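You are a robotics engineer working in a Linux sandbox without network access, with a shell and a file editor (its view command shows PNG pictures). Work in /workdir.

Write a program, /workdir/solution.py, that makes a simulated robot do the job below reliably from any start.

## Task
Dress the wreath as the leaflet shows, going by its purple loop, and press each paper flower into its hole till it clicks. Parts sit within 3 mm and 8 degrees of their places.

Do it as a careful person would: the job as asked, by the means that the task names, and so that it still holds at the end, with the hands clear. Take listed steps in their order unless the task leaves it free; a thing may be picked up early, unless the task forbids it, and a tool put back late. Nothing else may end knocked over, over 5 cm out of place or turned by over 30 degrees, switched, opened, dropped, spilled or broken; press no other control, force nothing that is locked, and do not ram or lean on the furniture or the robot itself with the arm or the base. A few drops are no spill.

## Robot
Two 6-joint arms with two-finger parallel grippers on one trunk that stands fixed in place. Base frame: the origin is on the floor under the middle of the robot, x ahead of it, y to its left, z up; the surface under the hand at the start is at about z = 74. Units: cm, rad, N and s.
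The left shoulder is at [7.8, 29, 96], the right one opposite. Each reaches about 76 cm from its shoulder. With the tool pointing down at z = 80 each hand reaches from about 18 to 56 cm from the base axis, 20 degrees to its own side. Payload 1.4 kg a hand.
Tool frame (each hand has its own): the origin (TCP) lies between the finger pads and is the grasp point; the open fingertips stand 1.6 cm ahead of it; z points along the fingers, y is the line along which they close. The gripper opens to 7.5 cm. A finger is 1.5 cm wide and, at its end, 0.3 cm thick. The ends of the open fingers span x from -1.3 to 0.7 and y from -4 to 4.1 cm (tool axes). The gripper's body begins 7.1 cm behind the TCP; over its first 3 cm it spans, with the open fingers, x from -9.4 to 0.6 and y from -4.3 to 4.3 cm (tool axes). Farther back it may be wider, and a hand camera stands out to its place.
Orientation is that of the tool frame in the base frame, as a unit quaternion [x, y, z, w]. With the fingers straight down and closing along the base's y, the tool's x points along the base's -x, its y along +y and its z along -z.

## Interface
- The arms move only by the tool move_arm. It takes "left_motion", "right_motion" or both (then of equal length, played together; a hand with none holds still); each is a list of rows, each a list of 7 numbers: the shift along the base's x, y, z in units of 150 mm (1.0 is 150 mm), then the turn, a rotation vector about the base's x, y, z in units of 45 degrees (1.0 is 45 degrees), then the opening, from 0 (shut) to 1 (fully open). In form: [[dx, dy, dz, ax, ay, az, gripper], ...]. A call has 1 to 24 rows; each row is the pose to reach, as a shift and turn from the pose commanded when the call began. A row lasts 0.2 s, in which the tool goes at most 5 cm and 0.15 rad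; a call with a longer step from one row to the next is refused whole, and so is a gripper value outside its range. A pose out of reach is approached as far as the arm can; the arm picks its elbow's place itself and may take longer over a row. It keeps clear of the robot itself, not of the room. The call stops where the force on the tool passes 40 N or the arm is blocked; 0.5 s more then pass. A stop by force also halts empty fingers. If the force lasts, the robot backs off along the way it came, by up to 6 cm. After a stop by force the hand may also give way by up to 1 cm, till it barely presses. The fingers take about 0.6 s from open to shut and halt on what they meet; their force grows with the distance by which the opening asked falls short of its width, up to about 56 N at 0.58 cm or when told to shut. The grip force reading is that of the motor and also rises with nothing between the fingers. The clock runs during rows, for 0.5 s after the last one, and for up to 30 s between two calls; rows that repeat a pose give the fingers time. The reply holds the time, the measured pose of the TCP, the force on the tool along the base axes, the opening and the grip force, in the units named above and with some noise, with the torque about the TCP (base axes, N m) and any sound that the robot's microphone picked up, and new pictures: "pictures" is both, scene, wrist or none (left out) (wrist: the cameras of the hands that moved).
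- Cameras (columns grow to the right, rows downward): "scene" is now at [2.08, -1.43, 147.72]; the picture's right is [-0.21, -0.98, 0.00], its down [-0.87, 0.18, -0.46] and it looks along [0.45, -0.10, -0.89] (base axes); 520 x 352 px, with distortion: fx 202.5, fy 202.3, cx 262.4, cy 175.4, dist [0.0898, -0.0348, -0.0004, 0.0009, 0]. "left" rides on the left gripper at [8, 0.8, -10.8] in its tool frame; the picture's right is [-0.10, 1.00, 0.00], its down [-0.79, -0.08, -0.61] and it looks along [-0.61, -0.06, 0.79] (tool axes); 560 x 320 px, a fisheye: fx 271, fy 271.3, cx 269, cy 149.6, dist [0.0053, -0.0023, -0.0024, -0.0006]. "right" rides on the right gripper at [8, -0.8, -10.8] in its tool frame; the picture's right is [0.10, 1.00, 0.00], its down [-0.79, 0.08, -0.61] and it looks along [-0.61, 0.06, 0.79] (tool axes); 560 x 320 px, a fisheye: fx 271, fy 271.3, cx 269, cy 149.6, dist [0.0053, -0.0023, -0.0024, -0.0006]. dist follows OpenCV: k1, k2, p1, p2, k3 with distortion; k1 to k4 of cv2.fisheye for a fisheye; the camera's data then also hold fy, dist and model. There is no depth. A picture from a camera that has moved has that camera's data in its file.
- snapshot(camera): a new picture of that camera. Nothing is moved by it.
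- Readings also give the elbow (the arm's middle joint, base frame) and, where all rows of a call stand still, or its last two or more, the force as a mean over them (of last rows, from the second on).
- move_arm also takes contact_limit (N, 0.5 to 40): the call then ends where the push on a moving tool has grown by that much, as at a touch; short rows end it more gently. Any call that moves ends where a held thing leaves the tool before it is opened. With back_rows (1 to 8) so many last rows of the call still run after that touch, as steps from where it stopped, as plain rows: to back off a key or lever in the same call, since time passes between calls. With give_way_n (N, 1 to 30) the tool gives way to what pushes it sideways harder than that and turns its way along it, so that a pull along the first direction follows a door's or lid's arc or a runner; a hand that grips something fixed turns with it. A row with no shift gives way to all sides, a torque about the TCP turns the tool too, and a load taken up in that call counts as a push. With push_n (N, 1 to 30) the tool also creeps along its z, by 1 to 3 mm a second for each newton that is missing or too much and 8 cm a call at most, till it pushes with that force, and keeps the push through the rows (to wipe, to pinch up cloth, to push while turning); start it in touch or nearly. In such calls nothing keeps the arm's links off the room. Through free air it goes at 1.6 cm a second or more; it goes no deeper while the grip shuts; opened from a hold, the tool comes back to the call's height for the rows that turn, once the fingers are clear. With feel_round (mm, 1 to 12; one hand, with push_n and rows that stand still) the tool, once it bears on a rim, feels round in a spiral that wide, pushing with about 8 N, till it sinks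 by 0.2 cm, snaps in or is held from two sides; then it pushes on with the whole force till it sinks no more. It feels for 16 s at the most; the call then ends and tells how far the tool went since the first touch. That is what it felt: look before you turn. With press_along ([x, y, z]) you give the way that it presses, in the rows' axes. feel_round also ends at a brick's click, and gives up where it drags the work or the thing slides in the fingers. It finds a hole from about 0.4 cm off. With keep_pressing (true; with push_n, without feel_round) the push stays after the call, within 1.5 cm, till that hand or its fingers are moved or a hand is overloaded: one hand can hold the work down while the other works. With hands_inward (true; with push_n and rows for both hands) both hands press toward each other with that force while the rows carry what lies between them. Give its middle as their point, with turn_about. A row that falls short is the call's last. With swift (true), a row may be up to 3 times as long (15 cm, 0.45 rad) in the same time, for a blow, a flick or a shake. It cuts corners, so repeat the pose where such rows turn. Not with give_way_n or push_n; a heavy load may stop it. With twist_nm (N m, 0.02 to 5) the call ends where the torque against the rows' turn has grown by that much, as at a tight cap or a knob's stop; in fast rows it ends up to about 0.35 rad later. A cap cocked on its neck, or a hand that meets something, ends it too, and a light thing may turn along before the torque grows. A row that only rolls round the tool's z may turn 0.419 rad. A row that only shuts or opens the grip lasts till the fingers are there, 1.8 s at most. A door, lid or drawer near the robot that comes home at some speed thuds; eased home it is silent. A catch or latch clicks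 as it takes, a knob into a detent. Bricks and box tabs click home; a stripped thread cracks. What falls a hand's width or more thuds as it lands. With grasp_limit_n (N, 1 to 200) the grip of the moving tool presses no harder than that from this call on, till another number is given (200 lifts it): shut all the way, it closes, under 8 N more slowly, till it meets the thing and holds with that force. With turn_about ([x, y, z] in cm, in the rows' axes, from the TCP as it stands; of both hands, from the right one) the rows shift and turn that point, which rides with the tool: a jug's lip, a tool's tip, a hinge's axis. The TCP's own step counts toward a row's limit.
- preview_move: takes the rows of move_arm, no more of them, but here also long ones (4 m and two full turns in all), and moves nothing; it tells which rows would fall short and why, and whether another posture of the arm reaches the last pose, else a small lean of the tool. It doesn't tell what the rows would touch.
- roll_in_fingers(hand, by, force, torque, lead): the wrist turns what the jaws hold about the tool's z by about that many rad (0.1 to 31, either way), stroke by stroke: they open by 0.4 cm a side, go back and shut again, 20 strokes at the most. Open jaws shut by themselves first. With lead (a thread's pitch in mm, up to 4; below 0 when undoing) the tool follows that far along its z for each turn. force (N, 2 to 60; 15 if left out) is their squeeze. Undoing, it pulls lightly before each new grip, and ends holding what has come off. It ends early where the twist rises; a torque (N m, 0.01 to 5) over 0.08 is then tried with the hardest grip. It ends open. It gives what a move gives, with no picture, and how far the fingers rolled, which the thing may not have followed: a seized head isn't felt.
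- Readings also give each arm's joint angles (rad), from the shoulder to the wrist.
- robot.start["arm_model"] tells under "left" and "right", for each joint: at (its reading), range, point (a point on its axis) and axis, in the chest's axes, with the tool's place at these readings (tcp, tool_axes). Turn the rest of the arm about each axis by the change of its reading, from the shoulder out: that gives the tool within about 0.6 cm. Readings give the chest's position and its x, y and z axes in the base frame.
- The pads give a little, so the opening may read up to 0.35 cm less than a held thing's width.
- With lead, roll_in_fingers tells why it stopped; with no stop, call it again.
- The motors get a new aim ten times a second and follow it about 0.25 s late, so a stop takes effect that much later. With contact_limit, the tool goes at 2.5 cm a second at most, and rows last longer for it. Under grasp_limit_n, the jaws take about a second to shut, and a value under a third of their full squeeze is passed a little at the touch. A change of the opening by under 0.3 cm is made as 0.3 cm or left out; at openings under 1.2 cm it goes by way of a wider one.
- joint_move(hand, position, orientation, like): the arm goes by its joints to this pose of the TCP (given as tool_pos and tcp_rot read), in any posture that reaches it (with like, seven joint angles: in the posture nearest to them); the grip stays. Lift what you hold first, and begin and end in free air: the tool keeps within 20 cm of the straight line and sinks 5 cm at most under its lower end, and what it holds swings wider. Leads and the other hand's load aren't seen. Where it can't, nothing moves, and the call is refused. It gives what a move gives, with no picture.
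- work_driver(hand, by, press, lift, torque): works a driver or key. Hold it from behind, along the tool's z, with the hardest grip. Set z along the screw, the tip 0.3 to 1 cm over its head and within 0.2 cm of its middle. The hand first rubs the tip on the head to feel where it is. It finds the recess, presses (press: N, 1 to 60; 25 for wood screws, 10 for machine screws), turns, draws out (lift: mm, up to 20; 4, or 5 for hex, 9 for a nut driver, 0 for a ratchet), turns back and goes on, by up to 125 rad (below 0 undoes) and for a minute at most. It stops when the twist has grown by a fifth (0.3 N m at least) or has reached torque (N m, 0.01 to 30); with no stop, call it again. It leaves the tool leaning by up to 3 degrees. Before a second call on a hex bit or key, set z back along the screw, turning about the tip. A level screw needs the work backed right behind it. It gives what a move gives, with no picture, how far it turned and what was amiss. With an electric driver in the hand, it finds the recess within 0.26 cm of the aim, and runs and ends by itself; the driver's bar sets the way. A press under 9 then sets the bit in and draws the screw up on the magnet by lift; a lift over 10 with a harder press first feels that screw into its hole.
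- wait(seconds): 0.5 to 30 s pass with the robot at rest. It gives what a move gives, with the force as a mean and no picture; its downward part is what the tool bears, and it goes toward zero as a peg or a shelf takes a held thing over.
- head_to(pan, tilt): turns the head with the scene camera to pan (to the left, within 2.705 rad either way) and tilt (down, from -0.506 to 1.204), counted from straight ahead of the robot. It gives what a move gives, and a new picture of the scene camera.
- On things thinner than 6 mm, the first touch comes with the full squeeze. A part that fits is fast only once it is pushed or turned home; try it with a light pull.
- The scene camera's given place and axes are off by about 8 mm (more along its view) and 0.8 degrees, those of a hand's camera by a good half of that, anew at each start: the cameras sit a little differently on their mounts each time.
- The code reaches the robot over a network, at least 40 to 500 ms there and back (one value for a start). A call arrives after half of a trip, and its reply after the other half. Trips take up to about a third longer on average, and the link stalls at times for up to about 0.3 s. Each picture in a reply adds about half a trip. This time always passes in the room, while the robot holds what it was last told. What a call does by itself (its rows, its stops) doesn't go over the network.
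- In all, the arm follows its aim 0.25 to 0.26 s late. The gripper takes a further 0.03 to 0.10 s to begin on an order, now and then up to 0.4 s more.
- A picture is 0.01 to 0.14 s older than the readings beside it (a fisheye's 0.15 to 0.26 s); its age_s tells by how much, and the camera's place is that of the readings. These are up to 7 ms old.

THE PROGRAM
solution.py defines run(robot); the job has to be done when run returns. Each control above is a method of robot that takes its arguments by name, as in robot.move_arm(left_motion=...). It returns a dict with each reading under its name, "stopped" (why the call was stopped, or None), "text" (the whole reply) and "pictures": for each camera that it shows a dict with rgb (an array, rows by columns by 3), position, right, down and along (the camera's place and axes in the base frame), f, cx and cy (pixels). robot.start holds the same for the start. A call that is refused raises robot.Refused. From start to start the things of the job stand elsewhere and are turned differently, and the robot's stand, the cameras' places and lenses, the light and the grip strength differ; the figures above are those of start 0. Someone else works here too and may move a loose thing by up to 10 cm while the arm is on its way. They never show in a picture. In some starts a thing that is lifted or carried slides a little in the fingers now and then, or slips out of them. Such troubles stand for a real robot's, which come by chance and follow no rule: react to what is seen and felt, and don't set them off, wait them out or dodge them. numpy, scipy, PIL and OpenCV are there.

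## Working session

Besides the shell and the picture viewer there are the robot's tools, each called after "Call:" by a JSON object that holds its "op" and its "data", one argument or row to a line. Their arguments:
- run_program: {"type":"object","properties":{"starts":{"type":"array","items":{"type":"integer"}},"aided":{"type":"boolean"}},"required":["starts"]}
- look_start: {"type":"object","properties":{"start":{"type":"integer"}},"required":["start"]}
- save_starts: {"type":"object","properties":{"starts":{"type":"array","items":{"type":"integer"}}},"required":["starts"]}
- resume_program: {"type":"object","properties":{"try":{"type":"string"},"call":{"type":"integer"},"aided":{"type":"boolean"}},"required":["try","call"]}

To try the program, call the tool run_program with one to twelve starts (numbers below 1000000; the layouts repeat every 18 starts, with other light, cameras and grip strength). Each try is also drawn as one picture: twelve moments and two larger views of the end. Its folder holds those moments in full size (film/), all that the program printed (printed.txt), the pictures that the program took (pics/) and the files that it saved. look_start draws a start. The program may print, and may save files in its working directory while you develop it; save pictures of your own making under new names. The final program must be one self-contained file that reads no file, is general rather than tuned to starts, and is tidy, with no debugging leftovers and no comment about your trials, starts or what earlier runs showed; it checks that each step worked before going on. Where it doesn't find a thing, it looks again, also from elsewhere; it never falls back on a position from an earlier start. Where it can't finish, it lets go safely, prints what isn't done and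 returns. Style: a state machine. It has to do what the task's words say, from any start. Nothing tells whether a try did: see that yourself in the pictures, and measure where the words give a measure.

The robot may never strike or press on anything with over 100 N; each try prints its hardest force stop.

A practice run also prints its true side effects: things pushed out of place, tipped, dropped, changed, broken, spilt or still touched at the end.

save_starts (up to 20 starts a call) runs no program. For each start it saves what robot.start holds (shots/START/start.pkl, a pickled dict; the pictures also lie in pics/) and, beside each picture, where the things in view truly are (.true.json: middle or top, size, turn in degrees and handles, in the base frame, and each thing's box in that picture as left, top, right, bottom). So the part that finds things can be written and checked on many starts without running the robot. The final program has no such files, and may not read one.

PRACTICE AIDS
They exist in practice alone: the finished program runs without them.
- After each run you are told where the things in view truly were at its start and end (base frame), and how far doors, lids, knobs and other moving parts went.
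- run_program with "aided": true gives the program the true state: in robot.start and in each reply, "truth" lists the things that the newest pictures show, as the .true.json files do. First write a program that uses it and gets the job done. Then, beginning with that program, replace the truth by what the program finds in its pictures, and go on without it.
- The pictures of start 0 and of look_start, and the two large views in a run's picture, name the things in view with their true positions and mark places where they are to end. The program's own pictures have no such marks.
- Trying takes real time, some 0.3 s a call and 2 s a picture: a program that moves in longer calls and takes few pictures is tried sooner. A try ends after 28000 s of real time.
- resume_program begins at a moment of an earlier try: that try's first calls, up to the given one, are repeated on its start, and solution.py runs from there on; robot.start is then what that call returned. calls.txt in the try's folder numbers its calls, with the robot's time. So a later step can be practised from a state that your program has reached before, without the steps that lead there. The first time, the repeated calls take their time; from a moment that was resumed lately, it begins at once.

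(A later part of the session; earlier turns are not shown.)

```bash
cd /workdir; ls -la . src dev v runs | head -120; wc -l src/*.py dev/*.py
```

```text
.:
total 76
drwxr-xr-x 10 agent agent  4096 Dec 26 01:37 .
drwxr-xr-x 22 root  root   4096 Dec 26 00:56 ..
drwxr-xr-x  2 agent agent  4096 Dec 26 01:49 __pycache__
drwxr-xr-x  2 agent agent  4096 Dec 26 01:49 dev
drwxr-xr-x  2 agent agent  4096 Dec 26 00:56 pics
drwxr-xr-x 15 agent agent  4096 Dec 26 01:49 runs
drwxr-xr-x 24 agent agent  4096 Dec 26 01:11 shots
-rw-r--r--  1 agent agent 33831 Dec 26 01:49 solution.py
drwxr-xr-x  2 agent agent  4096 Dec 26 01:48 src
drwxr-xr-x  3 agent agent  4096 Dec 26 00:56 start0
drwxr-xr-x  2 agent agent  4096 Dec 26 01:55 v

dev:
total 68
drwxr-xr-x  2 agent agent 4096 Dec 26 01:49 .
drwxr-xr-x 10 agent agent 4096 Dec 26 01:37 ..
-rw-r--r--  1 agent agent 2844 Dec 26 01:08 base0.py
-rw-r--r--  1 agent agent 5394 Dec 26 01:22 base1.py
-rw-r--r--  1 agent agent 1118 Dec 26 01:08 e1.py
-rw-r--r--  1 agent agent 1130 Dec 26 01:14 e2.py
-rw-r--r--  1 agent agent 1482 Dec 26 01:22 e3.py
-rw-r--r--  1 agent agent 2765 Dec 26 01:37 e4.py
-rw-r--r--  1 agent agent 1754 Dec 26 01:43 e5.py
-rw-r--r--  1 agent agent 4797 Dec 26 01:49 e6.py
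-rw-r--r--  1 agent agent 3045 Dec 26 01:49 exp.py
-rw-r--r--  1 agent agent 1304 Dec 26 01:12 kin0.py
-rw-r--r--  1 agent agent 1183 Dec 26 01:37 log.py
-rwxr-xr-x  1 agent agent  115 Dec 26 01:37 mk.sh
-rw-r--r--  1 agent agent 2179 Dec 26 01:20 vis0.py

runs:
total 60
drwxr-xr-x 15 agent agent 4096 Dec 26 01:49 .
drwxr-xr-x 10 agent agent 4096 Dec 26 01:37 ..
drwxr-xr-x  3 agent agent 4096 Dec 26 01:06 002_start1
drwxr-xr-x  4 agent agent 4096 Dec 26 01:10 003_start0
drwxr-xr-x  4 agent agent 4096 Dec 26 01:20 005_start3
drwxr-xr-x  4 agent agent 4096 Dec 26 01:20 005_start5
drwxr-xr-x  4 agent agent 4096 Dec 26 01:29 006_start12
drwxr-xr-x  4 agent agent 4096 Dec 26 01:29 006_start13
drwxr-xr-x  4 agent agent 4096 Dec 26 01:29 006_start3
drwxr-xr-x  4 agent agent 4096 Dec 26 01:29 006_start5
drwxr-xr-x  4 agent agent 4096 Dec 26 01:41 007_start12
drwxr-xr-x  4 agent agent 4096 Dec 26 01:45 008_start12
drwxr-xr-x  4 agent agent 4096 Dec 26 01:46 008_start7
drwxr-xr-x  4 agent agent 4096 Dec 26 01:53 009_start12
drwxr-xr-x  4 agent agent 4096 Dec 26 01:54 009_start5

src:
total 44
drwxr-xr-x  2 agent agent 4096 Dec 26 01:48 .
drwxr-xr-x 10 agent agent 4096 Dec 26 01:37 ..
-rw-r--r--  1 agent agent 5223 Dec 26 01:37 p1_geometry.py
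-rw-r--r--  1 agent agent 4010 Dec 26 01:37 p2_camera.py
-rw-r--r--  1 agent agent 8389 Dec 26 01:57 p3_arm.py
-rw-r--r--  1 agent agent 4576 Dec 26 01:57 p4_wreath.py
-rw-r--r--  1 agent agent 2879 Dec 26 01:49 p5_flowers.py

v:
total 20904
drwxr-xr-x  2 agent agent    4096 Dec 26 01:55 .
drwxr-xr-x 10 agent agent    4096 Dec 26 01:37 ..
-rw-r--r--  1 agent agent 1814035 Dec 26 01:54 a.png
-rw-r--r--  1 agent agent     568 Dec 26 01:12 an1.py
-rw-r--r--  1 agent agent    1372 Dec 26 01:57 an10.py
-rw-r--r--  1 agent agent     868 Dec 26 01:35 an11.py
-rw-r--r--  1 agent agent     615 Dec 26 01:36 an12.py
-rw-r--r--  1 agent agent     609 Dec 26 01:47 an13.py
-rw-r--r--  1 agent agent    1214 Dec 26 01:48 an14.py
-rw-r--r--  1 agent agent    2437 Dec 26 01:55 an15.py
-rw-r--r--  1 agent agent     978 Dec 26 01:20 an2.py
-rw-r--r--  1 agent agent    1878 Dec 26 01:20 an3.py
-rw-r--r--  1 agent agent    2139 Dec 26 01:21 an4.py
-rw-r--r--  1 agent agent    2122 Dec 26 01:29 an5.py
-rw-r--r--  1 agent agent    2901 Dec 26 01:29 an6.py
-rw-r--r--  1 agent agent    1298 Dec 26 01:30 an7.py
-rw-r--r--  1 agent agent    1778 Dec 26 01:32 an8.py
-rw-r--r--  1 agent agent     825 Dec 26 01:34 an9.py
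-rw-r--r--  1 agent agent 1116688 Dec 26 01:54 b.png
-rw-r--r--  1 agent agent     578 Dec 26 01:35 load.py
-rw-r--r--  1 agent agent 2993012 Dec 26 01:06 m0.png
-rw-r--r--  1 agent agent 2823121 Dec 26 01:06 m1.png
-rw-r--r--  1 agent agent 2887443 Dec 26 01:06 m2.png
-rw-r--r--  1 agent agent     766 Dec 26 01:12 mont.py
-rw-r--r--  1 agent agent     680 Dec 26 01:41 pics.py
-rw-r--r--  1 agent agent 1554281 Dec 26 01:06 s0_left.png
-rw-r--r--  1 agent agent 1696725 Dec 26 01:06 s0_right.png
-rw-r--r--  1 agent agent 1525849 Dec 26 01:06 s0_scene.png
-rw-r--r--  1 agent agent 1606274 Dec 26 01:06 s1_left.png
-rw-r--r--  1 agent agent 1739526 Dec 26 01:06 s1_right.png
-rw-r--r--  1 agent agent 1518575 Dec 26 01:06 s1_scene.png
-rw-r--r--  1 agent agent     259 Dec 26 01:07 tr.py
-rw-r--r--  1 agent agent   22606 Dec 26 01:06 truth.txt
  139 src/p1_geometry.py
   88 src/p2_camera.py
  180 src/p3_arm.py
   91 src/p4_wreath.py
   59 src/p5_flowers.py
   48 dev/base0.py
   96 dev/base1.py
   22 dev/e1.py
   17 dev/e2.py
   24 dev/e3.py
   30 dev/e4.py
   26 dev/e5.py
   52 dev/e6.py
   43 dev/exp.py
   28 dev/kin0.py
   25 dev/log.py
   44 dev/vis0.py
 1012 total
```

```bash
cd /workdir; cat src/p1_geometry.py src/p2_camera.py
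```

```text
import itertools

import numpy as np
import cv2
from scipy.optimize import least_squares, linear_sum_assignment
from scipy.spatial.transform import Rotation

SIDES = ("left", "right")
UP = np.array([0.0, 0.0, 1.0])

# Sizes of the work, in cm.
TABLE_Z = 74.0
RING_TOP = TABLE_Z + 2.2
RING_RADIUS = 10.8
HOLES = 15
EYELET_WIDTH = 1.3
PEG = 1.4
WOOD = np.array([153.0, 125.0, 86.0])
FINGERTIPS = np.array([[0.3, -3.9, 1.65], [0.3, 3.9, 1.65]])  # in the tool frame, fully open


# ---------------------------------------------------------------- geometry

def rot(axis, angle):
    """Rotation matrices about a coordinate axis (0, 1 or 2)."""
    angle = np.asarray(angle, float)
    i, j = (axis + 1) % 3, (axis + 2) % 3
    R = np.zeros(angle.shape + (3, 3))
    R[..., axis, axis] = 1
    R[..., i, i] = R[..., j, j] = np.cos(angle)
    R[..., j, i] = np.sin(angle)
    R[..., i, j] = -np.sin(angle)
    return R


def turn(vector):
    return Rotation.from_rotvec(vector).as_matrix()


def apply(R, v):
    return (R @ np.asarray(v, float)[..., None])[..., 0]


def norm(v):
    return np.linalg.norm(v, axis=-1)


def unit(v):
    return v / np.maximum(norm(v), 1e-9)[..., None]


def wrap(angle):
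    return (angle + np.pi) % (2 * np.pi) - np.pi


def bearing(v):
    return np.arctan2(v[..., 1], v[..., 0])


def grid(*axes):
    return [a.ravel() for a in np.meshgrid(*axes, indexing="ij")]


def stance(heading, lean):
    """Tool axes with a level closing line. The fingers lean toward the heading; the camera trails."""
    return rot(2, heading) @ rot(1, np.pi - np.asarray(lean))


class Chain:
    """Closed-form kinematics of one arm, for arrays of poses.

    The six angles are: heading, shoulder, elbow and wrist pitch, wrist swing, roll."""

    USED = [0, 1, 3, 4, 5, 6]

    def __init__(self, start, side):
        model = start["arm_model"][side]
        chest, axes = np.array(start["chest position"]), np.array(start["chest axes"]).T
        point = np.array(model["point"])[self.USED] @ axes.T + chest
        axis = np.array(model["axis"])[self.USED] @ axes.T
        R = Rotation.from_matrix(axes @ np.array(model["tool_axes"]).T).as_matrix()
        wrist = point[5] + axis[5] * ((point[4] - point[5]) @ axis[5])
        self.base = np.r_[point[0, :2], point[1, 2]]
        self.offset = norm(point[1] - self.base)
        self.tool = R.T @ (axes @ np.array(model["tcp"]) + chest - wrist)
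        heading = bearing(wrist - self.base)
        plane = rot(2, heading)
        links = np.diff(np.vstack([point[1:4], wrist]), axis=0) @ plane
        self.lengths = np.hypot(links[:, 0], links[:, 2])
        upper, fore, _ = np.arctan2(links[:, 0], links[:, 2])
        pitch, swing, roll = self._wrist_angles(plane.T @ R)
        at = np.array([heading, upper, fore - upper, pitch - fore, swing, roll])
        own_axes = np.array([UP] + [plane[:, 1]] * 3 + [(plane @ rot(1, pitch))[:, 0], R[:, 2]])
        self.sign = np.sign((own_axes * axis).sum(1))
        self.zero = at - self.sign * np.array(model["at"])[self.USED]
        self.limits = np.sort(np.array(model["range"])[self.USED] * self.sign[:, None] + self.zero[:, None])
        self.limits[2, 0] = 0.15  # a straight elbow is singular

    @staticmethod
    def _wrist_angles(M):
        return (np.arctan2(M[..., 0, 2], M[..., 2, 2]) % (2 * np.pi),
                -np.arcsin(np.clip(M[..., 1, 2], -1, 1)), np.arctan2(M[..., 1, 0], M[..., 1, 1]))

    def angles(self, readings):
        return np.array(readings)[self.USED] * self.sign + self.zero

    def joints(self, a):
        """Places of the elbow, the wrist's pitch joint and the wrist's centre."""
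        pitch = np.cumsum(a[..., 1:4], -1)
        r = self.offset + np.cumsum(self.lengths * np.sin(pitch), -1)
        z = np.cumsum(self.lengths * np.cos(pitch), -1)
        return self.base + np.stack([r * np.cos(a[..., :1]), r * np.sin(a[..., :1]), z], -1)

    def forward(self, a):
        R = rot(2, a[..., 0]) @ rot(1, a[..., 1:4].sum(-1)) @ rot(0, a[..., 4]) @ rot(2, a[..., 5])
        return self.joints(a)[..., 2, :] + R @ self.tool, R

    def inverse(self, p, R):
        w = p - R @ self.tool - self.base
        heading = bearing(w)
        pitch, swing, roll = self._wrist_angles(rot(2, -heading) @ R)
        l1, l2, l3 = self.lengths
        r = norm(w[..., :2]) - self.offset - l3 * np.sin(pitch)
        z = w[..., 2] - l3 * np.cos(pitch)
        elbow = np.arccos(np.clip((r * r + z * z - l1 * l1 - l2 * l2) / (2 * l1 * l2), -1, 1))
        upper = np.arctan2(r, z) - np.arctan2(l2 * np.sin(elbow), l1 + l2 * np.cos(elbow))
        return np.stack([heading, upper, elbow, pitch - upper - elbow, swing, roll], -1)

    def room(self, a):
        """Angle left to the nearest joint limit; negative out of reach."""
        return np.minimum(a - self.limits[:, 0], self.limits[:, 1] - a).min(-1)

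    def load(self, a):
        """Rough gravity torques (N m) on the joints."""
        s = np.sin(np.cumsum(a[..., 1:4], -1))
        wrist = 1.1 * s[..., 2] + 0.5 * s[..., 2] * np.cos(a[..., 4])
        elbow = wrist + 4.8 * s[..., 1]
        none = np.zeros_like(wrist)
        return np.stack([none, elbow + 8.1 * s[..., 0], elbow, wrist, none, none], -1)


# ---------------------------------------------------------------- pictures

def balance(rgb):
    """Scale the channels so that the table's wood has one colour in every picture."""
    sample = rgb[::3, ::3].reshape(-1, 3) + 0.5
    red, blue = sample[:, 0] / sample[:, 1], sample[:, 2] / sample[:, 1]
    wood = (red > 1.08) & (red < 1.6) & (blue > 0.48) & (blue < 0.8) & (sample[:, 1] > 40)
    if wood.sum() < 200:
        return rgb.astype(np.float32)
    seen = np.array([np.median(red[wood]), 1, np.median(blue[wood])]) * np.median(sample[wood, 1])
    return (rgb * WOOD / seen).astype(np.float32)


class View:
    """A picture with its lens and the best known pose of its camera."""

    def __init__(self, picture, arm=None):
        self.rgb = balance(picture["rgb"])
        self.focal = np.array([picture["f"], picture["fy"]])
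        self.centre = np.array([picture["cx"], picture["cy"]])
        self.dist = np.array(picture["dist"])
        self.fisheye = picture["model"] == "fisheye"
        self.position = np.array(picture["position"], float)
        self.axes = np.array([picture["right"], picture["down"], picture["along"]], float).T
        self.arm = arm
        if arm:
            self.angles, self.heading, self.opening = arm.angles, arm.heading.copy(), arm.opening
            self.place()

    def place(self):
        self.position, self.axes = self.arm.camera(self.angles, self.heading)

    def _distort(self, xy):
        r2, k = (xy * xy).sum(-1, keepdims=True), self.dist
        if self.fisheye:
            return xy * (1 + r2 * (k[0] + r2 * (k[1] + r2 * (k[2] + r2 * k[3]))))
        return xy * (1 + r2 * (k[0] + r2 * k[1])) + 2 * xy * (xy @ k[[3, 2]])[..., None] + r2 * k[[3, 2]]

    def pixels(self, v):
        """Pixels of points given in the camera's axes."""
        if self.fisheye:
            r = np.maximum(norm(v[..., :2]), 1e-9)
            xy = v[..., :2] * (np.minimum(np.arctan2(r, v[..., 2]), 1.6) / r)[..., None]
        else:
            xy = np.clip(v[..., :2] / np.maximum(v[..., 2:], 1e-3), -1.5, 1.5)
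        return self._distort(xy) * self.focal + self.centre

    def project(self, points):
        return self.pixels((points - self.position) @ self.axes)

    def rays(self, pixels):
        """Unit rays through pixels, in the base frame."""
        seen = (np.asarray(pixels, float) - self.centre) / self.focal
        xy = seen.copy()
        for _ in range(8):
            xy += seen - self._distort(xy)
        r = norm(xy)[..., None]
        v = np.concatenate([xy * np.sinc(r / np.pi), np.cos(r)] if self.fisheye else [xy, np.ones_like(r)], -1)
        return unit(v) @ self.axes.T

    def on_level(self, pixels, z):
        d = self.rays(pixels)
        return self.position + d * (z - self.position[2]) / np.minimum(d[..., 2:], -0.02)

    def inside(self, pixels, margin=0):
        size = np.array(self.rgb.shape[1::-1])
        return ((pixels >= margin) & (pixels < size - 1 - margin)).all(-1)


def find_eyelets(view):
    """Pixels of the round brass islands in the wreath's green."""
    zoom = 3
    r, g, b = cv2.split(cv2.resize(cv2.GaussianBlur(view.rgb, (0, 0), 0.5), None, fx=zoom, fy=zoom, interpolation=cv2.INTER_CUBIC))
    green = (g - r > 0.05 * (g + r + 10)) & (g > 1.15 * b)
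    count, labels, stats, centres = cv2.connectedComponentsWithStats((~green).astype(np.uint8), connectivity=4)
    found = []
    for i in range(1, count):
        x, y, w, h, area = stats[i]
        if not 60 < area < 9000 or min(w, h) < 5 or min(x, y) == 0 or x + w == r.shape[1] or y + h == r.shape[0]:
            continue
        spread = np.sqrt(np.linalg.eigvalsh(np.cov(np.nonzero(labels[y:y + h, x:x + w] == i))))
        pixel = (centres[i] - 1) / zoom
        width = 4 * spread[1] / zoom / view.focal[0] * norm(view.on_level(pixel, RING_TOP) - view.position)
        if area > 0.95 * 4 * np.pi * spread.prod() and 0.75 < width / EYELET_WIDTH < 1.35:
            found.append(pixel)
    return np.array(found).reshape(-1, 2)
```

```bash
cd /workdir; cat src/p3_arm.py src/p4_wreath.py
```

```text
# ---------------------------------------------------------------- arms

class Arm:
    """One arm: calibrated kinematics, and motions that allow for the joints' friction."""

    SAG = np.radians([0, 0.04, 0.25, 0.4, 0, 0])  # per N m
    PLAY = np.radians([0.12, 0.03, 0, 0, 0.1, 0.09])
    # Spread of what calibration finds: joint zeros, camera shift, camera turn, elbow sag, shift of the whole arm.
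    SPREAD = np.r_[0.01, 0.007, 0.012, 0.05, 0.04, 0.04, [0.5] * 3, [0.01] * 3, 0.0012, [2.0] * 3]
    STIFFNESS = np.array([80, 80, 80, 10, 10, 10.0])  # N m per rad
    FULL_OPENING = 7.5

    def __init__(self, link, side):
        self.link, self.side = link, side
        self.chain = Chain(link.state, side)
        self.sense = 1 if side == "left" else -1
        self.errors = np.zeros(len(self.SPREAD))
        self.heading = np.zeros(6)  # the way in which each joint last moved
        self.landing = np.array([0, 0, 0, 0.017, 0.013, 0])  # how far short of their command the wrist joints stop
        self.angles = self.command = self.chain.angles(self.reading("joint angles"))
        self.grip = min(1.0, self.opening / self.FULL_OPENING)
        p, R = self.chain.forward(self.angles)
        view = View(link.state["pictures"][side])
        self.mount = R.T @ (view.position - p), Rotation.from_matrix(R.T @ view.axes).as_matrix()

    def reading(self, name):
        return self.link.state[f"{self.side}_{name}"]

    @property
    def opening(self):
        return self.reading("opening")

    def update(self):
        angles = self.chain.angles(self.reading("joint angles"))
        self.heading += np.clip((angles - self.angles) / 0.003, -2, 2) * (np.abs(angles - self.angles) > 0.0015)
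        self.heading, self.angles = np.clip(self.heading, -1, 1), angles

    # True poses from read angles, and back.

    def _deviation(self, a, heading, errors):
        sag = self.SAG + np.array([0, 0, errors[12], 0, 0, 0])
        return errors[:6] + sag * (self.chain.load(a) - [0, 8, 5, 0, 0, 0]) - self.PLAY * heading

    def pose(self, a=None, heading=0.0, errors=None):
        if a is None:
            a, heading = self.angles, self.heading
        errors = self.errors if errors is None else errors
        p, R = self.chain.forward(a + self._deviation(a, heading, errors))
        return p + errors[13:], R

    def solve(self, p, R):
        a = self.chain.inverse(p - self.errors[13:], R)
        return a - self._deviation(a, 0.0, self.errors)

    def camera_mount(self, errors=None):
        errors = self.errors if errors is None else errors
        return self.mount[0] + errors[6:9], turn(errors[9:12]) @ self.mount[1]

    def camera(self, a, heading=0.0, errors=None):
        p, R = self.pose(a, heading, errors)
        place, axes = self.camera_mount(errors)
        return p + R @ place, R @ axes

    # Motions.

    def _lead(self, a, way):
        """How far the command has to be ahead of joints that move this way."""
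        load = self.chain.load(a)[1]
        friction = np.array([0.006, 0.005 + 0.0022 * abs(load), 0.017, 0.015, 0.014, 0.012])
        return friction * way - [0, 0.0007 * load - 0.003, 0.004, 0, 0, 0]

    def send(self, commands, rest=0, **options):
        """Play commanded joint angles as rows. False where the robot cut the motion short."""
        rows = [self.command]
        for a in commands:
            a = np.clip(a, self.chain.limits[:, 0] + 0.01, self.chain.limits[:, 1] - 0.01)
            p, R = self.chain.forward(np.linspace(rows[-1], a, 9))
            size = max(norm(np.diff(p, axis=0)).max() / 4.6,
                       Rotation.from_matrix(R[1:] @ R[:-1].transpose(0, 2, 1)).magnitude().max() / 0.14)
            rows.extend(np.linspace(rows[-1], a, max(1, int(np.ceil(8 * size))) + 1)[1:])
        rows = np.array(rows[1:] + rows[-1:] * rest)
        for part in np.array_split(rows, -(-len(rows) // 24)):
            p0, R0 = self.chain.forward(self.command)
            p, R = self.chain.forward(part)
            motion = np.c_[(p - p0) / 15, Rotation.from_matrix(R @ R0.T).as_rotvec() / (np.pi / 4),
                           np.full(len(p), self.grip)]
            reply = self.link.call("move_arm", **{f"{self.side}_motion": motion.tolist()}, **options)
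            self.command = part[-1]
            if reply["stopped"] or "out of reach" in reply["text"]:
                self.resume()
                return False
        return True

    def resume(self):
        """Give the robot an absolute pose, so that the commanded one is known again."""
        p, R = self.chain.forward(self.angles)
        self.command = self.angles
        try:
            self.link.call("joint_move", hand=self.side, position=p.tolist(),
                           orientation=Rotation.from_matrix(R).as_quat().tolist())
        except self.link.robot.Refused:
            pass

    def follow(self, path, rest=0, **options):
        """Lead the joints through these angles, one row each."""
        path = np.vstack([self.angles, path])
        way, commands = np.zeros(6), []
        for i in range(1, len(path)):
            ahead = path[min(i + 2, len(path) - 1)] - path[max(0, min(i - 1, len(path) - 4))]
            way = np.where(np.abs(ahead) > 0.001, np.sign(ahead), way)
            if i == 1:
                commands.append(path[0] + self._lead(path[0], way))
            commands.append(path[i] + self._lead(path[i], way))
        return self.send(commands, rest, **options)

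    def go(self, a, rest=0):
        """Straight through joint space, at full speed but for the last bit."""
        near = a - (a - self.angles) * min(0.3, 0.03 / max(np.abs(a - self.angles).max(), 1e-6))
        return self.follow([near, a], rest)

    def line(self, p, R=None, step=1.0, rest=0, **options):
        """Move the tool along a straight line, by this much a row."""
        p0, R0 = self.pose(self.angles)
        R = R0 if R is None else R
        swing = Rotation.from_matrix(R @ R0.T).as_rotvec()
        t = np.linspace(0, 1, 2 + int(max(norm(p - p0), 20 * norm(swing)) / step))[1:, None]
        path = self.solve(p0 + t * (p - p0), turn(t * swing) @ R0)
        return self.chain.room(path).min() > -0.05 and self.follow(path, rest, **options)

    def jacobian(self, point):
        """How a point of the tool moves with each joint, in cm per rad."""
        p, R = self.pose()
        moved = self.pose(self.angles + 1e-4 * np.eye(6), self.heading)
        return (moved[0] + moved[1] @ point - p - R @ point).T / 1e-4

    def land(self, change, tolerance, tries=7):
        """Turn the two wrist joints exactly. They stick, so each try backs off and comes in anew."""
        goal = self.angles + change - self.PLAY * (self.heading - 1)
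        bias = self.landing
        for _ in range(tries):
            off = np.abs(goal - self.angles) > tolerance
            off[[0, 1, 2, 5]] = False
            if not off.any():
                break
            rest = self.angles + self._lead(self.angles, 0)
            aim = np.where(off, goal + bias, rest)
            self.send([aim - 0.05 * off, aim - 0.05 * off, aim - 0.02 * off, aim - 0.008 * off, aim], rest=1)
            bias += 0.4 * off * np.clip(goal - self.angles, -0.008, 0.008)
        return goal - self.angles

    def press(self, point, forces, rest=0):
        """Command the joints so far ahead that a point of the tool, which cannot move, pushes with these forces."""
        J = self.jacobian(point) / 100
        return self.send([self.angles + force @ J / self.STIFFNESS for force in forces], rest)

    def set_grip(self, opening, rest=3, **options):
        self.grip = float(np.clip(opening / self.FULL_OPENING, 0, 1))
        return self.send([self.command], rest, **options)

    def look(self):
        return View(self.link.call("snapshot", camera=self.side)["pictures"][self.side], self)


class Link:
    """The robot's controls, with its latest readings and what it has heard."""

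    def __init__(self, robot):
        self.robot, self.state = robot, robot.start
        self.arms = {}
        self.arms = {side: Arm(self, side) for side in SIDES}

    def call(self, control, **arguments):
        reply = getattr(self.robot, control)(**arguments)
        if "clock" in reply:
            self.state = reply
            for arm in self.arms.values():
                arm.update()
        return reply


# ---------------------------------------------------------------- wreath and calibration

PITCH = 2 * np.pi / HOLES


def hole_places(ring):
    """The holes, clockwise from the loop, of a ring given as x, y and the loop's bearing."""
    a = ring[2] - PITCH * (np.arange(HOLES) + 0.5)
    return np.c_[ring[0] + RING_RADIUS * np.cos(a), ring[1] + RING_RADIUS * np.sin(a), np.full(HOLES, RING_TOP)]


def number_eyelets(view, loop):
    """Pixels and numbers of the eyelets in a view of most of the ring, wherever that lies."""
    pixels = find_eyelets(view)
    if len(pixels) < 7:
        return None
    P = view.on_level(pixels, RING_TOP)[:, :2]
    trios = P[np.array(list(itertools.combinations(range(len(P)), 3)))]
    chords = trios[:, 1:] - trios[:, :1]
    centres = trios[:, 0] + apply(np.linalg.pinv(chords), (chords ** 2).sum(-1) / 2)
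    radii = norm(centres - trios[:, 0])
    misses = np.abs(norm(P - centres[:, None]) - radii[:, None])
    best = np.argmin(np.minimum(misses, 0.7).sum(1) + 99 * (np.abs(radii / RING_RADIUS - 1) > 0.2))
    near = misses[best] < 0.9
    pixels, steps = pixels[near], (loop - bearing(P[near] - centres[best])) / PITCH - 0.5
    phase = np.angle(np.exp(2j * np.pi * steps).sum()) / (2 * np.pi)
    numbers = np.round(steps - phase).astype(int) % HOLES
    ring = np.r_[centres[best], loop - phase * PITCH]
    while len(numbers) >= 7:
        holes = hole_places(ring)[numbers] - view.position
        fit = least_squares(lambda x: (view.pixels((holes - x[:3]) @ turn(x[3:]) @ view.axes) - pixels).ravel(),
                            np.zeros(6), loss="soft_l1", f_scale=0.5)
        errors = norm(fit.fun.reshape(-1, 2))
        if errors.max() < 0.8:
            return pixels, numbers, ring
        pixels, numbers = np.delete(pixels, errors.argmax(), 0), np.delete(numbers, errors.argmax())
    return None


def find_fingertips(views):
    """Pixels of the two open fingertips: what stays grey while the background changes."""
    arm, view, zoom = views[0].arm, views[0], 4
    place, axes = arm.mount
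    stack = np.array([v.rgb for v in views], np.float32)
    warmth = np.median((stack.max(-1) - stack[..., 2]) / (stack.max(-1) + 10), 0)
    tips = []
    for tip in FINGERTIPS:
        guess = view.pixels((tip - place) @ axes)
        back = unit(view.pixels((tip - [0, 0, 1.5] - place) @ axes) - guess)
        x, y = (guess - 36).astype(int)
        crop = cv2.resize(warmth[y:y + 90, x:x + 72], None, fx=zoom, fy=zoom, interpolation=cv2.INTER_CUBIC)
        _, labels, stats, _ = cv2.connectedComponentsWithStats((crop < np.percentile(crop, [5, 60]).mean()).astype(np.uint8))
        finger = (np.argwhere(labels == 1 + stats[1:, 4].argmax())[:, ::-1] - 1.5) / zoom + [x, y]
        depth = finger @ back
        end = np.sort(depth)[8]
        middle = finger[depth < end + 4].mean(0)
        tips.append(middle + back * (end - middle @ back))
    return np.array(tips)


def fit_arm(arm, sights, tips=None):
    """Fit an arm's errors to sights of the ring: (view, pixels, numbers, ring as first seen).

    The ring may have been moved once between two of them. Gives its last pose and the misfit in pixels."""
    count = len(arm.SPREAD)
    usual = arm.chain.inverse(np.array([32.0, 20.0 * arm.sense, 92.0]), stance(0.0, 0.0))

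    def misses(x, moved_at):
        errors, out = x[:count] * arm.SPREAD, []
        for i, (view, pixels, numbers, _) in enumerate(sights):
            position, axes = arm.camera(view.angles, view.heading, errors)
            ring = x[count:count + 3] + (x[count + 3:] if i < moved_at else 0)
            miss = view.pixels((hole_places(ring)[numbers] - position) @ axes) - pixels
            out.append((miss - 0.8 * miss.mean(0)).ravel() / 0.3)
        if tips is not None:
            place, axes = arm.camera_mount(errors)
            out.append((sights[0][0].pixels((FINGERTIPS - place) @ axes) - tips).ravel() / 1.5)
        out.append((arm.pose(usual, 0.0, errors)[0] - arm.chain.forward(usual)[0]) / 0.6)  # the readings' own claim
        return np.concatenate(out + [x[:count], x[count + 3:] * [0.1, 0.1, 10]])

    def fit(moved_at):
        start = np.r_[arm.errors / arm.SPREAD, sights[-1][3], 0, 0, 0]
        return least_squares(misses, start, args=(moved_at,), max_nfev=15)

    best = fit(0)
    if np.mean(best.fun ** 2) > 1.5:
        best = min([best] + [fit(i) for i in range(1, len(sights))], key=lambda f: f.cost + 30 * f.x[-3:].any())
    arm.errors = best.x[:count] * arm.SPREAD
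    return best.x[count:count + 3], np.sqrt(np.mean(best.fun ** 2))
```

```bash
cd /workdir; cat src/p5_flowers.py dev/log.py dev/exp.py dev/e6.py dev/mk.sh v/load.py v/pics.py v/tr.py
```

```text
# ---------------------------------------------------------------- flowers

# Profiles as (height over the peg's tip, radius).
PEG_PROFILE = np.array([[0, 0.12], [0.15, 0.21], [0.35, 0.27], [1.0, 0.27]])
COLLAR_PROFILE = np.array([[PEG, 0.58], [1.7, 0.6]])


def lathe(profile, tip, axis, count=16):
    """Points on the circles of a profile."""
    side = unit(np.cross(axis, np.eye(3)[np.argmin(np.abs(axis))]))
    a = np.arange(count)[:, None] * 2 * np.pi / count
    spokes = np.cos(a) * side + np.sin(a) * np.cross(axis, side)
    return (tip + profile[:, :1, None] * axis + profile[:, 1:, None] * spokes).reshape(-1, 3)


def outline(pixels, spacing=1.0):
    """Evenly spaced points round a convex hull, with their outward normals."""
    hull = cv2.convexHull(pixels.astype(np.float32))[:, 0]
    hull = np.vstack([hull, hull[:1]])
    run = np.r_[0, np.cumsum(norm(np.diff(hull, axis=0)))]
    at = np.arange(0, run[-1], spacing)
    points = np.c_[np.interp(at, run, hull[:, 0]), np.interp(at, run, hull[:, 1])]
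    along = unit(np.roll(points, -1, 0) - np.roll(points, 1, 0))
    return points, along[:, ::-1] * [1, -1]


def sample(image, pixels):
    flat = pixels.reshape(-1, pixels.shape[-2], 2).astype(np.float32)
    return cv2.remap(image, flat, None, cv2.INTER_LINEAR).reshape(pixels.shape[:-1] + image.shape[2:])


def locate_peg(view, tip, axis, reach=8):
    """Pixel of a peg's tip near where it is expected, from the edges of collar and peg, and their strength."""
    r, g, b = cv2.split(cv2.GaussianBlur(view.rgb, (0, 0), 0.6))
    image = np.dstack([np.sqrt(r + g + b) / 5, 10 * (g - r) / (g + r + 20)])
    end, base = view.project(np.array([tip, tip + PEG * axis]))
    up = unit(base - end)

    def edges(profile):
        points, normals = outline(view.project(lathe(profile, tip, axis)))
        lower = normals @ up < 0.3
        return points[lower], normals[lower]

    def steps(points, normals):
        return sample(image, points + normals) - sample(image, points - normals)

    points, normals = edges(COLLAR_PROFILE)
    shifts = np.stack(grid(*[np.arange(-reach, reach + 0.1, 0.5)] * 2), -1)
    shift = shifts[np.argmax(np.tanh(steps(points + shifts[:, None], normals)[..., 0]).mean(1))]
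    points, normals = edges(PEG_PROFILE)
    share = np.clip((base - points) @ up / norm(base - end), 0, 1)[:, None]
    across, swing, along = grid(np.arange(-1.5, 1.6, 0.5), np.arange(-3, 3.1, 0.25), np.arange(-3, 3.1, 0.25))
    side = up[::-1] * [1, -1]
    moved = points + shift + (across[:, None, None] + swing[:, None, None] * share) * side + along[:, None, None] * share * up
    strength = np.tanh(norm(steps(moved, normals))).mean(1)
    best = np.argmax(strength - 0.01 * across ** 2 - 0.002 * (swing ** 2 + along ** 2))
    return end + shift + (across[best] + swing[best]) * side + along[best] * up, base + shift, strength[best]


# ---------------------------------------------------------------- DEV
import pickle, traceback, time
np.set_printoptions(suppress=True, linewidth=220, precision=2)
class Logged:
    def __init__(s, robot):
        s._r = robot; s.start = robot.start; s.Refused = robot.Refused; s.log = [('start', {}, robot.start)]; s.notes = []
        s.truth = robot.start.get('truth', [])
    def __getattr__(s, name):
        f = getattr(s._r, name)
        def call(**k):
            try: r = f(**k)
            except s.Refused as e:
                s.note('REFUSED', name, e); raise
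            s.log.append((name, k, r))
            if r.get('truth'): s.truth = r['truth']
            return r
        return call
    def note(s, *a):
        s.notes.append(f'{len(s.log)-1}: ' + ' '.join(str(np.round(x, 2)) if isinstance(x, (float, np.ndarray)) else str(x) for x in a))
    def save(s):
        pickle.dump(s.log, open('log.pkl', 'wb')); open('notes.txt', 'w').write('\n'.join(s.notes) + '\n')
def extra(r):
    return [l for l in r['text'].split('\n') if l and not l.startswith(('left_', 'right_', 'chest', 'head pan', 'clock', 'pictures', 'left joints allow', 'right joints allow'))]
def true_ring(W):
    a = np.radians(W['yaw'] + 90); return np.array([W['centre'][0] - .9 * np.cos(a), W['centre'][1] - .9 * np.sin(a), a])
def calibrate_truth(link, R, side):
    arm = link.arms[side]
    W = [t for t in R.start['truth'] if 'leafy' in t['name']][0]; ring = true_ring(W)
    c = np.r_[ring[:2], RING_TOP]; rng = np.random.default_rng(0); n = 3000
    Rt = stance(bearing(c - arm.chain.base) + rng.uniform(-1.5, 1.5, n), rng.uniform(-.4, .7, n)) @ rot(2, rng.uniform(-.7, .7, n))
    look = unit(arm.mount[1] @ [0, -.25, 1]); p = c - apply(Rt, arm.mount[0] + look * rng.uniform(22, 36, n)[:, None])
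    a = arm.solve(p, Rt); cam = p + Rt @ arm.mount[0]
    ok = (arm.chain.room(a) > .15) & (p[:, 2] > 87) & (cam[:, 2] > 88) & (p[:, 0] < ring[0] + 8) & ((Rt @ look)[:, 2] < -.6)
    a = a[ok]; ch = [a[np.argmin(norm(a - a.mean(0)))]]
    for _ in range(6): ch.append(a[np.argmax(norm((a[:, None] - np.array(ch)) * [2, 2, 2, 1, 1, .7]).min(1))])
    ch.sort(key=lambda a: a[5]); sights = []; views = []; rings = []
    for a in ch:
        path = arm.chain.forward(np.linspace(arm.angles, a, 15))[0]
        if path[:, 2].min() < 85: arm.go((arm.angles + a) / 2 + [0, -.3, -.1, 0, 0, 0])
        arm.go(a, rest=4); v = arm.look(); views.append(v); m = number_eyelets(v, ring[2])
        W = [t for t in R.truth if 'leafy' in t['name']]
        if m and W: sights.append((v, *m)); rings.append(true_ring(W[0]))
    tips = find_fingertips(views)
    def res(x):
        e = x[:13] * arm.SPREAD; out = []
        for (v, px, nu, _), rg in zip(sights, rings):
            p, A = arm.camera(v.angles, v.heading, e); m = v.pixels((hole_places(rg + x[13:] * [.05, .05, .005])[nu] - p) @ A) - px
            out.append((m - .8 * m.mean(0)).ravel() / .3)
        p, A = arm.camera_mount(e); out.append((v.pixels((FINGERTIPS - p) @ A) - tips).ravel() / 1.5)
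        return np.concatenate(out + [x])
    f = least_squares(res, np.zeros(16)); arm.errors = f.x[:13] * arm.SPREAD
    R.note('calib', side, len(sights), 'q', float(np.sqrt(np.mean(f.fun ** 2))), np.degrees(arm.errors[:6]), arm.errors[6:9], 'ERRORS', arm.errors.tolist())
    return rings[-1]
def park(link, side):
    arm = link.arms[side]; a = arm.solve(np.array([25, 38 * arm.sense, 95.]), stance(.35 * arm.sense, 0)); arm.go(a)
def state(link, R, side, tag=''):
    arm = link.arms[side]; p, M = arm.pose(); r = link.state
    R.note(tag, 't', r['clock'], 'p', p, 'lean', float(np.degrees(np.arccos(-M[2, 2]))), 'lag', ((arm.angles - arm.command) * 1000).round().astype(int), 'F', r[side + '_wrist_force'], 'o', r[side + '_opening'], r[side + '_gripper_force'], r['stopped'] or '', extra(r) or '')
def near(R, p, name='head'):
    T = [t for t in R.truth if name in t['name']]
    if not T: return None
    return min(T, key=lambda t: norm(np.array(t['centre']) - p))
def tell(R, p):
    t = near(R, p); W = near(R, p, 'leafy')
    if t: R.note('   truth', t['name'], t['centre'], 'tilt', t['tilt'], 'yaw', t['yaw'], 'wreath', W and W['centre'], W and W['yaw'])
    return t
def run(robot):
    R = Logged(robot)
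    try:
        link = Link(R)
        for s in SIDES: link.arms[s].resume(); park(link, s)
        T = [t for t in R.start['truth'] if 'head' in t['name']]; done = []
        for side in SIDES:
            arm = link.arms[side]; ring = calibrate_truth(link, R, side); used = []; n = 0
            for t in T:
                fp = np.array(t['centre']); d = fp - arm.chain.base; M = stance(bearing(d), np.radians(30)); cam = fp + M @ [8, 0, -10.8]
                if t['tilt'] or not 35 < norm(d[:2]) < 58 or t['name'] in used or n >= 2 or t in done or (fp[1] - ring[1]) * arm.sense < 0: continue
                if min(norm(np.array(u['centre'])[:2] - cam[:2]) for u in T) < 5.5: continue
                used.append(t['name']); n += 1; done.append(t); foot, top = t['foot_top_z']
                g = np.r_[fp[:2], top - 1.3]; R.note('=====', side, t['name'], fp, foot)
                arm.set_grip(7.5, rest=0); arm.go(arm.solve(g + [0, 0, 9], M)); arm.line(g, M, step=1.5, rest=1)
                p, M1 = arm.pose(); ch = np.zeros(6); ch[3:5] = np.linalg.lstsq(arm.jacobian(np.zeros(3))[:2, 3:5], (g - p)[:2], rcond=None)[0]
                arm.land(ch, .004); state(link, R, side, 'down'); v = arm.look()
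                arm.set_grip(0, rest=3, grasp_limit_n=200); state(link, R, side, 'grip'); v = arm.look(); t = tell(R, fp)
                p, M1 = arm.pose(); tip = np.r_[t['centre'][:2], foot]
                if foot < 74.1: px, _, q = locate_peg(v, tip, UP); tip2 = v.on_level(px, 74); R.note('tip seen - truth', tip2 - tip, q); tip = tip2
                tip = M1.T @ (tip - p); ax = M1.T @ UP; R.note('tip in tool', tip)
                arm.line(g + [0, 0, 9], M, step=2)
                W = near(R, p, 'leafy'); ring = true_ring(W) if W else ring
                Hs = hole_places(ring); k = np.argsort(np.abs(norm(Hs - arm.chain.base) - (44, 56)[n - 1]) + 3 * np.abs(Hs[:, 1] - ring[1] - 9 * arm.sense) / 9 + 99 * np.array([any(norm(h - u) < 6 for u in R.__dict__.setdefault('filled', [])) for h in Hs]))[0]
                H = Hs[k]; R.filled.append(H); M = stance(bearing(H - arm.chain.base), np.radians(30))
                arm.go(arm.solve(H + [0, 0, 7] - M @ tip, M)); arm.line(H + [0, 0, 1] - M @ tip, M, step=1.5, rest=2); inside = False
                for attempt in range(4):
                    v = arm.look(); p, M1 = arm.pose(); W = near(R, p, 'leafy'); H = hole_places(true_ring(W))[k] if W else H
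                    px, _, q = locate_peg(v, p + M1 @ tip, M1 @ ax); tip2 = M1.T @ (v.position + v.rays(px) * norm(p + M1 @ tip - v.position) - p)
                    E = v.on_level(find_eyelets(v), RING_TOP); e = E[np.argmin(norm(E - H))]
                    R.note('tip moved', tip2 - tip, q, 'eyelet-H', e - H); tip = tip2
                    if norm(e - H) < 1: H = e
                    for _ in range(2):
                        p, M1 = arm.pose(); J = arm.jacobian(tip); x = np.linalg.solve(J[:, [1, 3, 4]], H - [0, 0, .05] - p - M1 @ tip)
                        left = arm.land(np.array([0, 0, 0, x[1], x[2], 0]), .002)
                    R.note('landed', left[3:5] * 1000, 'height', float((p + M1 @ tip)[2] - RING_TOP)); state(link, R, side, 'aligned'); arm.look(); tell(R, H)
                    p, M1 = arm.pose(); J = arm.jacobian(tip); e1 = np.eye(6)[1]; goal = (RING_TOP - .5 - (p + M1 @ tip)[2]) / J[2, 1]
                    a0 = arm.angles; arm.send([a0 + e1 * goal * f + arm._lead(a0, e1) for f in (0, .33, .66, 1)], rest=1)
                    state(link, R, side, 'stroke'); p, M1 = arm.pose(); R.note('tip - H', p + M1 @ tip - H, 'joints moved', (arm.angles - a0) * 1000, goal * 1000)
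                    v = arm.look(); t = tell(R, H); inside = t['centre'][2] - t['size'][2] / 2 < RING_TOP - .22 and t['tilt'] < 15
                    if inside: break
                    px, _, q = locate_peg(v, p + M1 @ tip, M1 @ ax); tip2 = M1.T @ (v.on_level(px, RING_TOP) - p); R.note('touch: tip change', tip2 - tip); tip = tip2
                    a0 = arm.angles; arm.send([a0 - e1 * .025 + arm._lead(a0, -e1)] * 2, rest=2)
                if inside:
                    for f in (2, 4, 7, 10, 14, 18):
                        arm.press(tip, [np.array([0, 0, -f * u]) for u in (.8, 1)], rest=3); state(link, R, side, f'press {f}'); p, M1 = arm.pose(); R.note('tip - H', p + M1 @ tip - H); arm.look(); tell(R, H)
                        if 'click' in link.state['text']: break
                    arm.press(tip, [np.array([0, 0, -f * u]) for u in (.5, 0)], rest=1); state(link, R, side, 'eased')
                arm.set_grip(6.5); p, _ = arm.pose(); arm.line(p + [0, 0, 8], step=2, rest=2); arm.look(); tell(R, H)
            park(link, side)
    except Exception: R.note(traceback.format_exc())
    finally: R.save()
#!/bin/bash
cd /workdir; cat src/p*.py dev/log.py dev/exp.py "$@" > solution.py; python3 -m py_compile solution.py
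import glob,pickle,sys,warnings
for f in sorted(glob.glob('/workdir/src/p*.py')): exec(compile(open(f).read(),f,'exec'))
np.set_printoptions(suppress=True,linewidth=220,precision=2)
sys.path.insert(0,'/workdir/v')
from mont import mont
class R0: pass
def replay(run):
    "yields (index,name,kwargs,reply,link)"
    L=pickle.load(open(run+'/log.pkl','rb')); r0=R0(); r0.start=L[0][2]; link=Link(r0)
    for i,e in enumerate(L):
        r=e[2]
        if 'clock' in r:
            link.state=r
            for a in link.arms.values(): a.update()
        yield i,e[0],e[1],r,link
# python3 v/pics.py run cols scale crop(x0,y0,x1,y1|all) idx...
import sys,pickle,cv2
sys.path.insert(0,'/workdir/v')
from mont import mont
run,cols,sc,crop=sys.argv[1],int(sys.argv[2]),float(sys.argv[3]),sys.argv[4]
L=pickle.load(open(run+'/log.pkl','rb')); ims=[];lab=[]
idx=[]
for a in sys.argv[5:]:
    idx+=list(range(int(a.split('-')[0]),min(len(L),int(a.split('-')[1])+1))) if '-' in a else [int(a)]
for i in idx:
    for c,p in L[i][2].get('pictures',{}).items():
        im=p['rgb'][...,::-1]
        if crop!='all': x0,y0,x1,y1=map(int,crop.split(',')); im=im[y0:y1,x0:x1]
        ims.append(im.copy()); lab.append(f'{i}{c[0]}')
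mont(ims,cols,'/workdir/v/a.png',sc,lab)
import json,pickle,numpy as np
def truth(s):
    T={}
    for c in ['scene','left','right']:
        for t in json.load(open(f'/workdir/shots/{s}/pics/000_{c}.true.json'))['things']:
            T[(t['name'],tuple(t['centre']))]=t
    return list(T.values())
```

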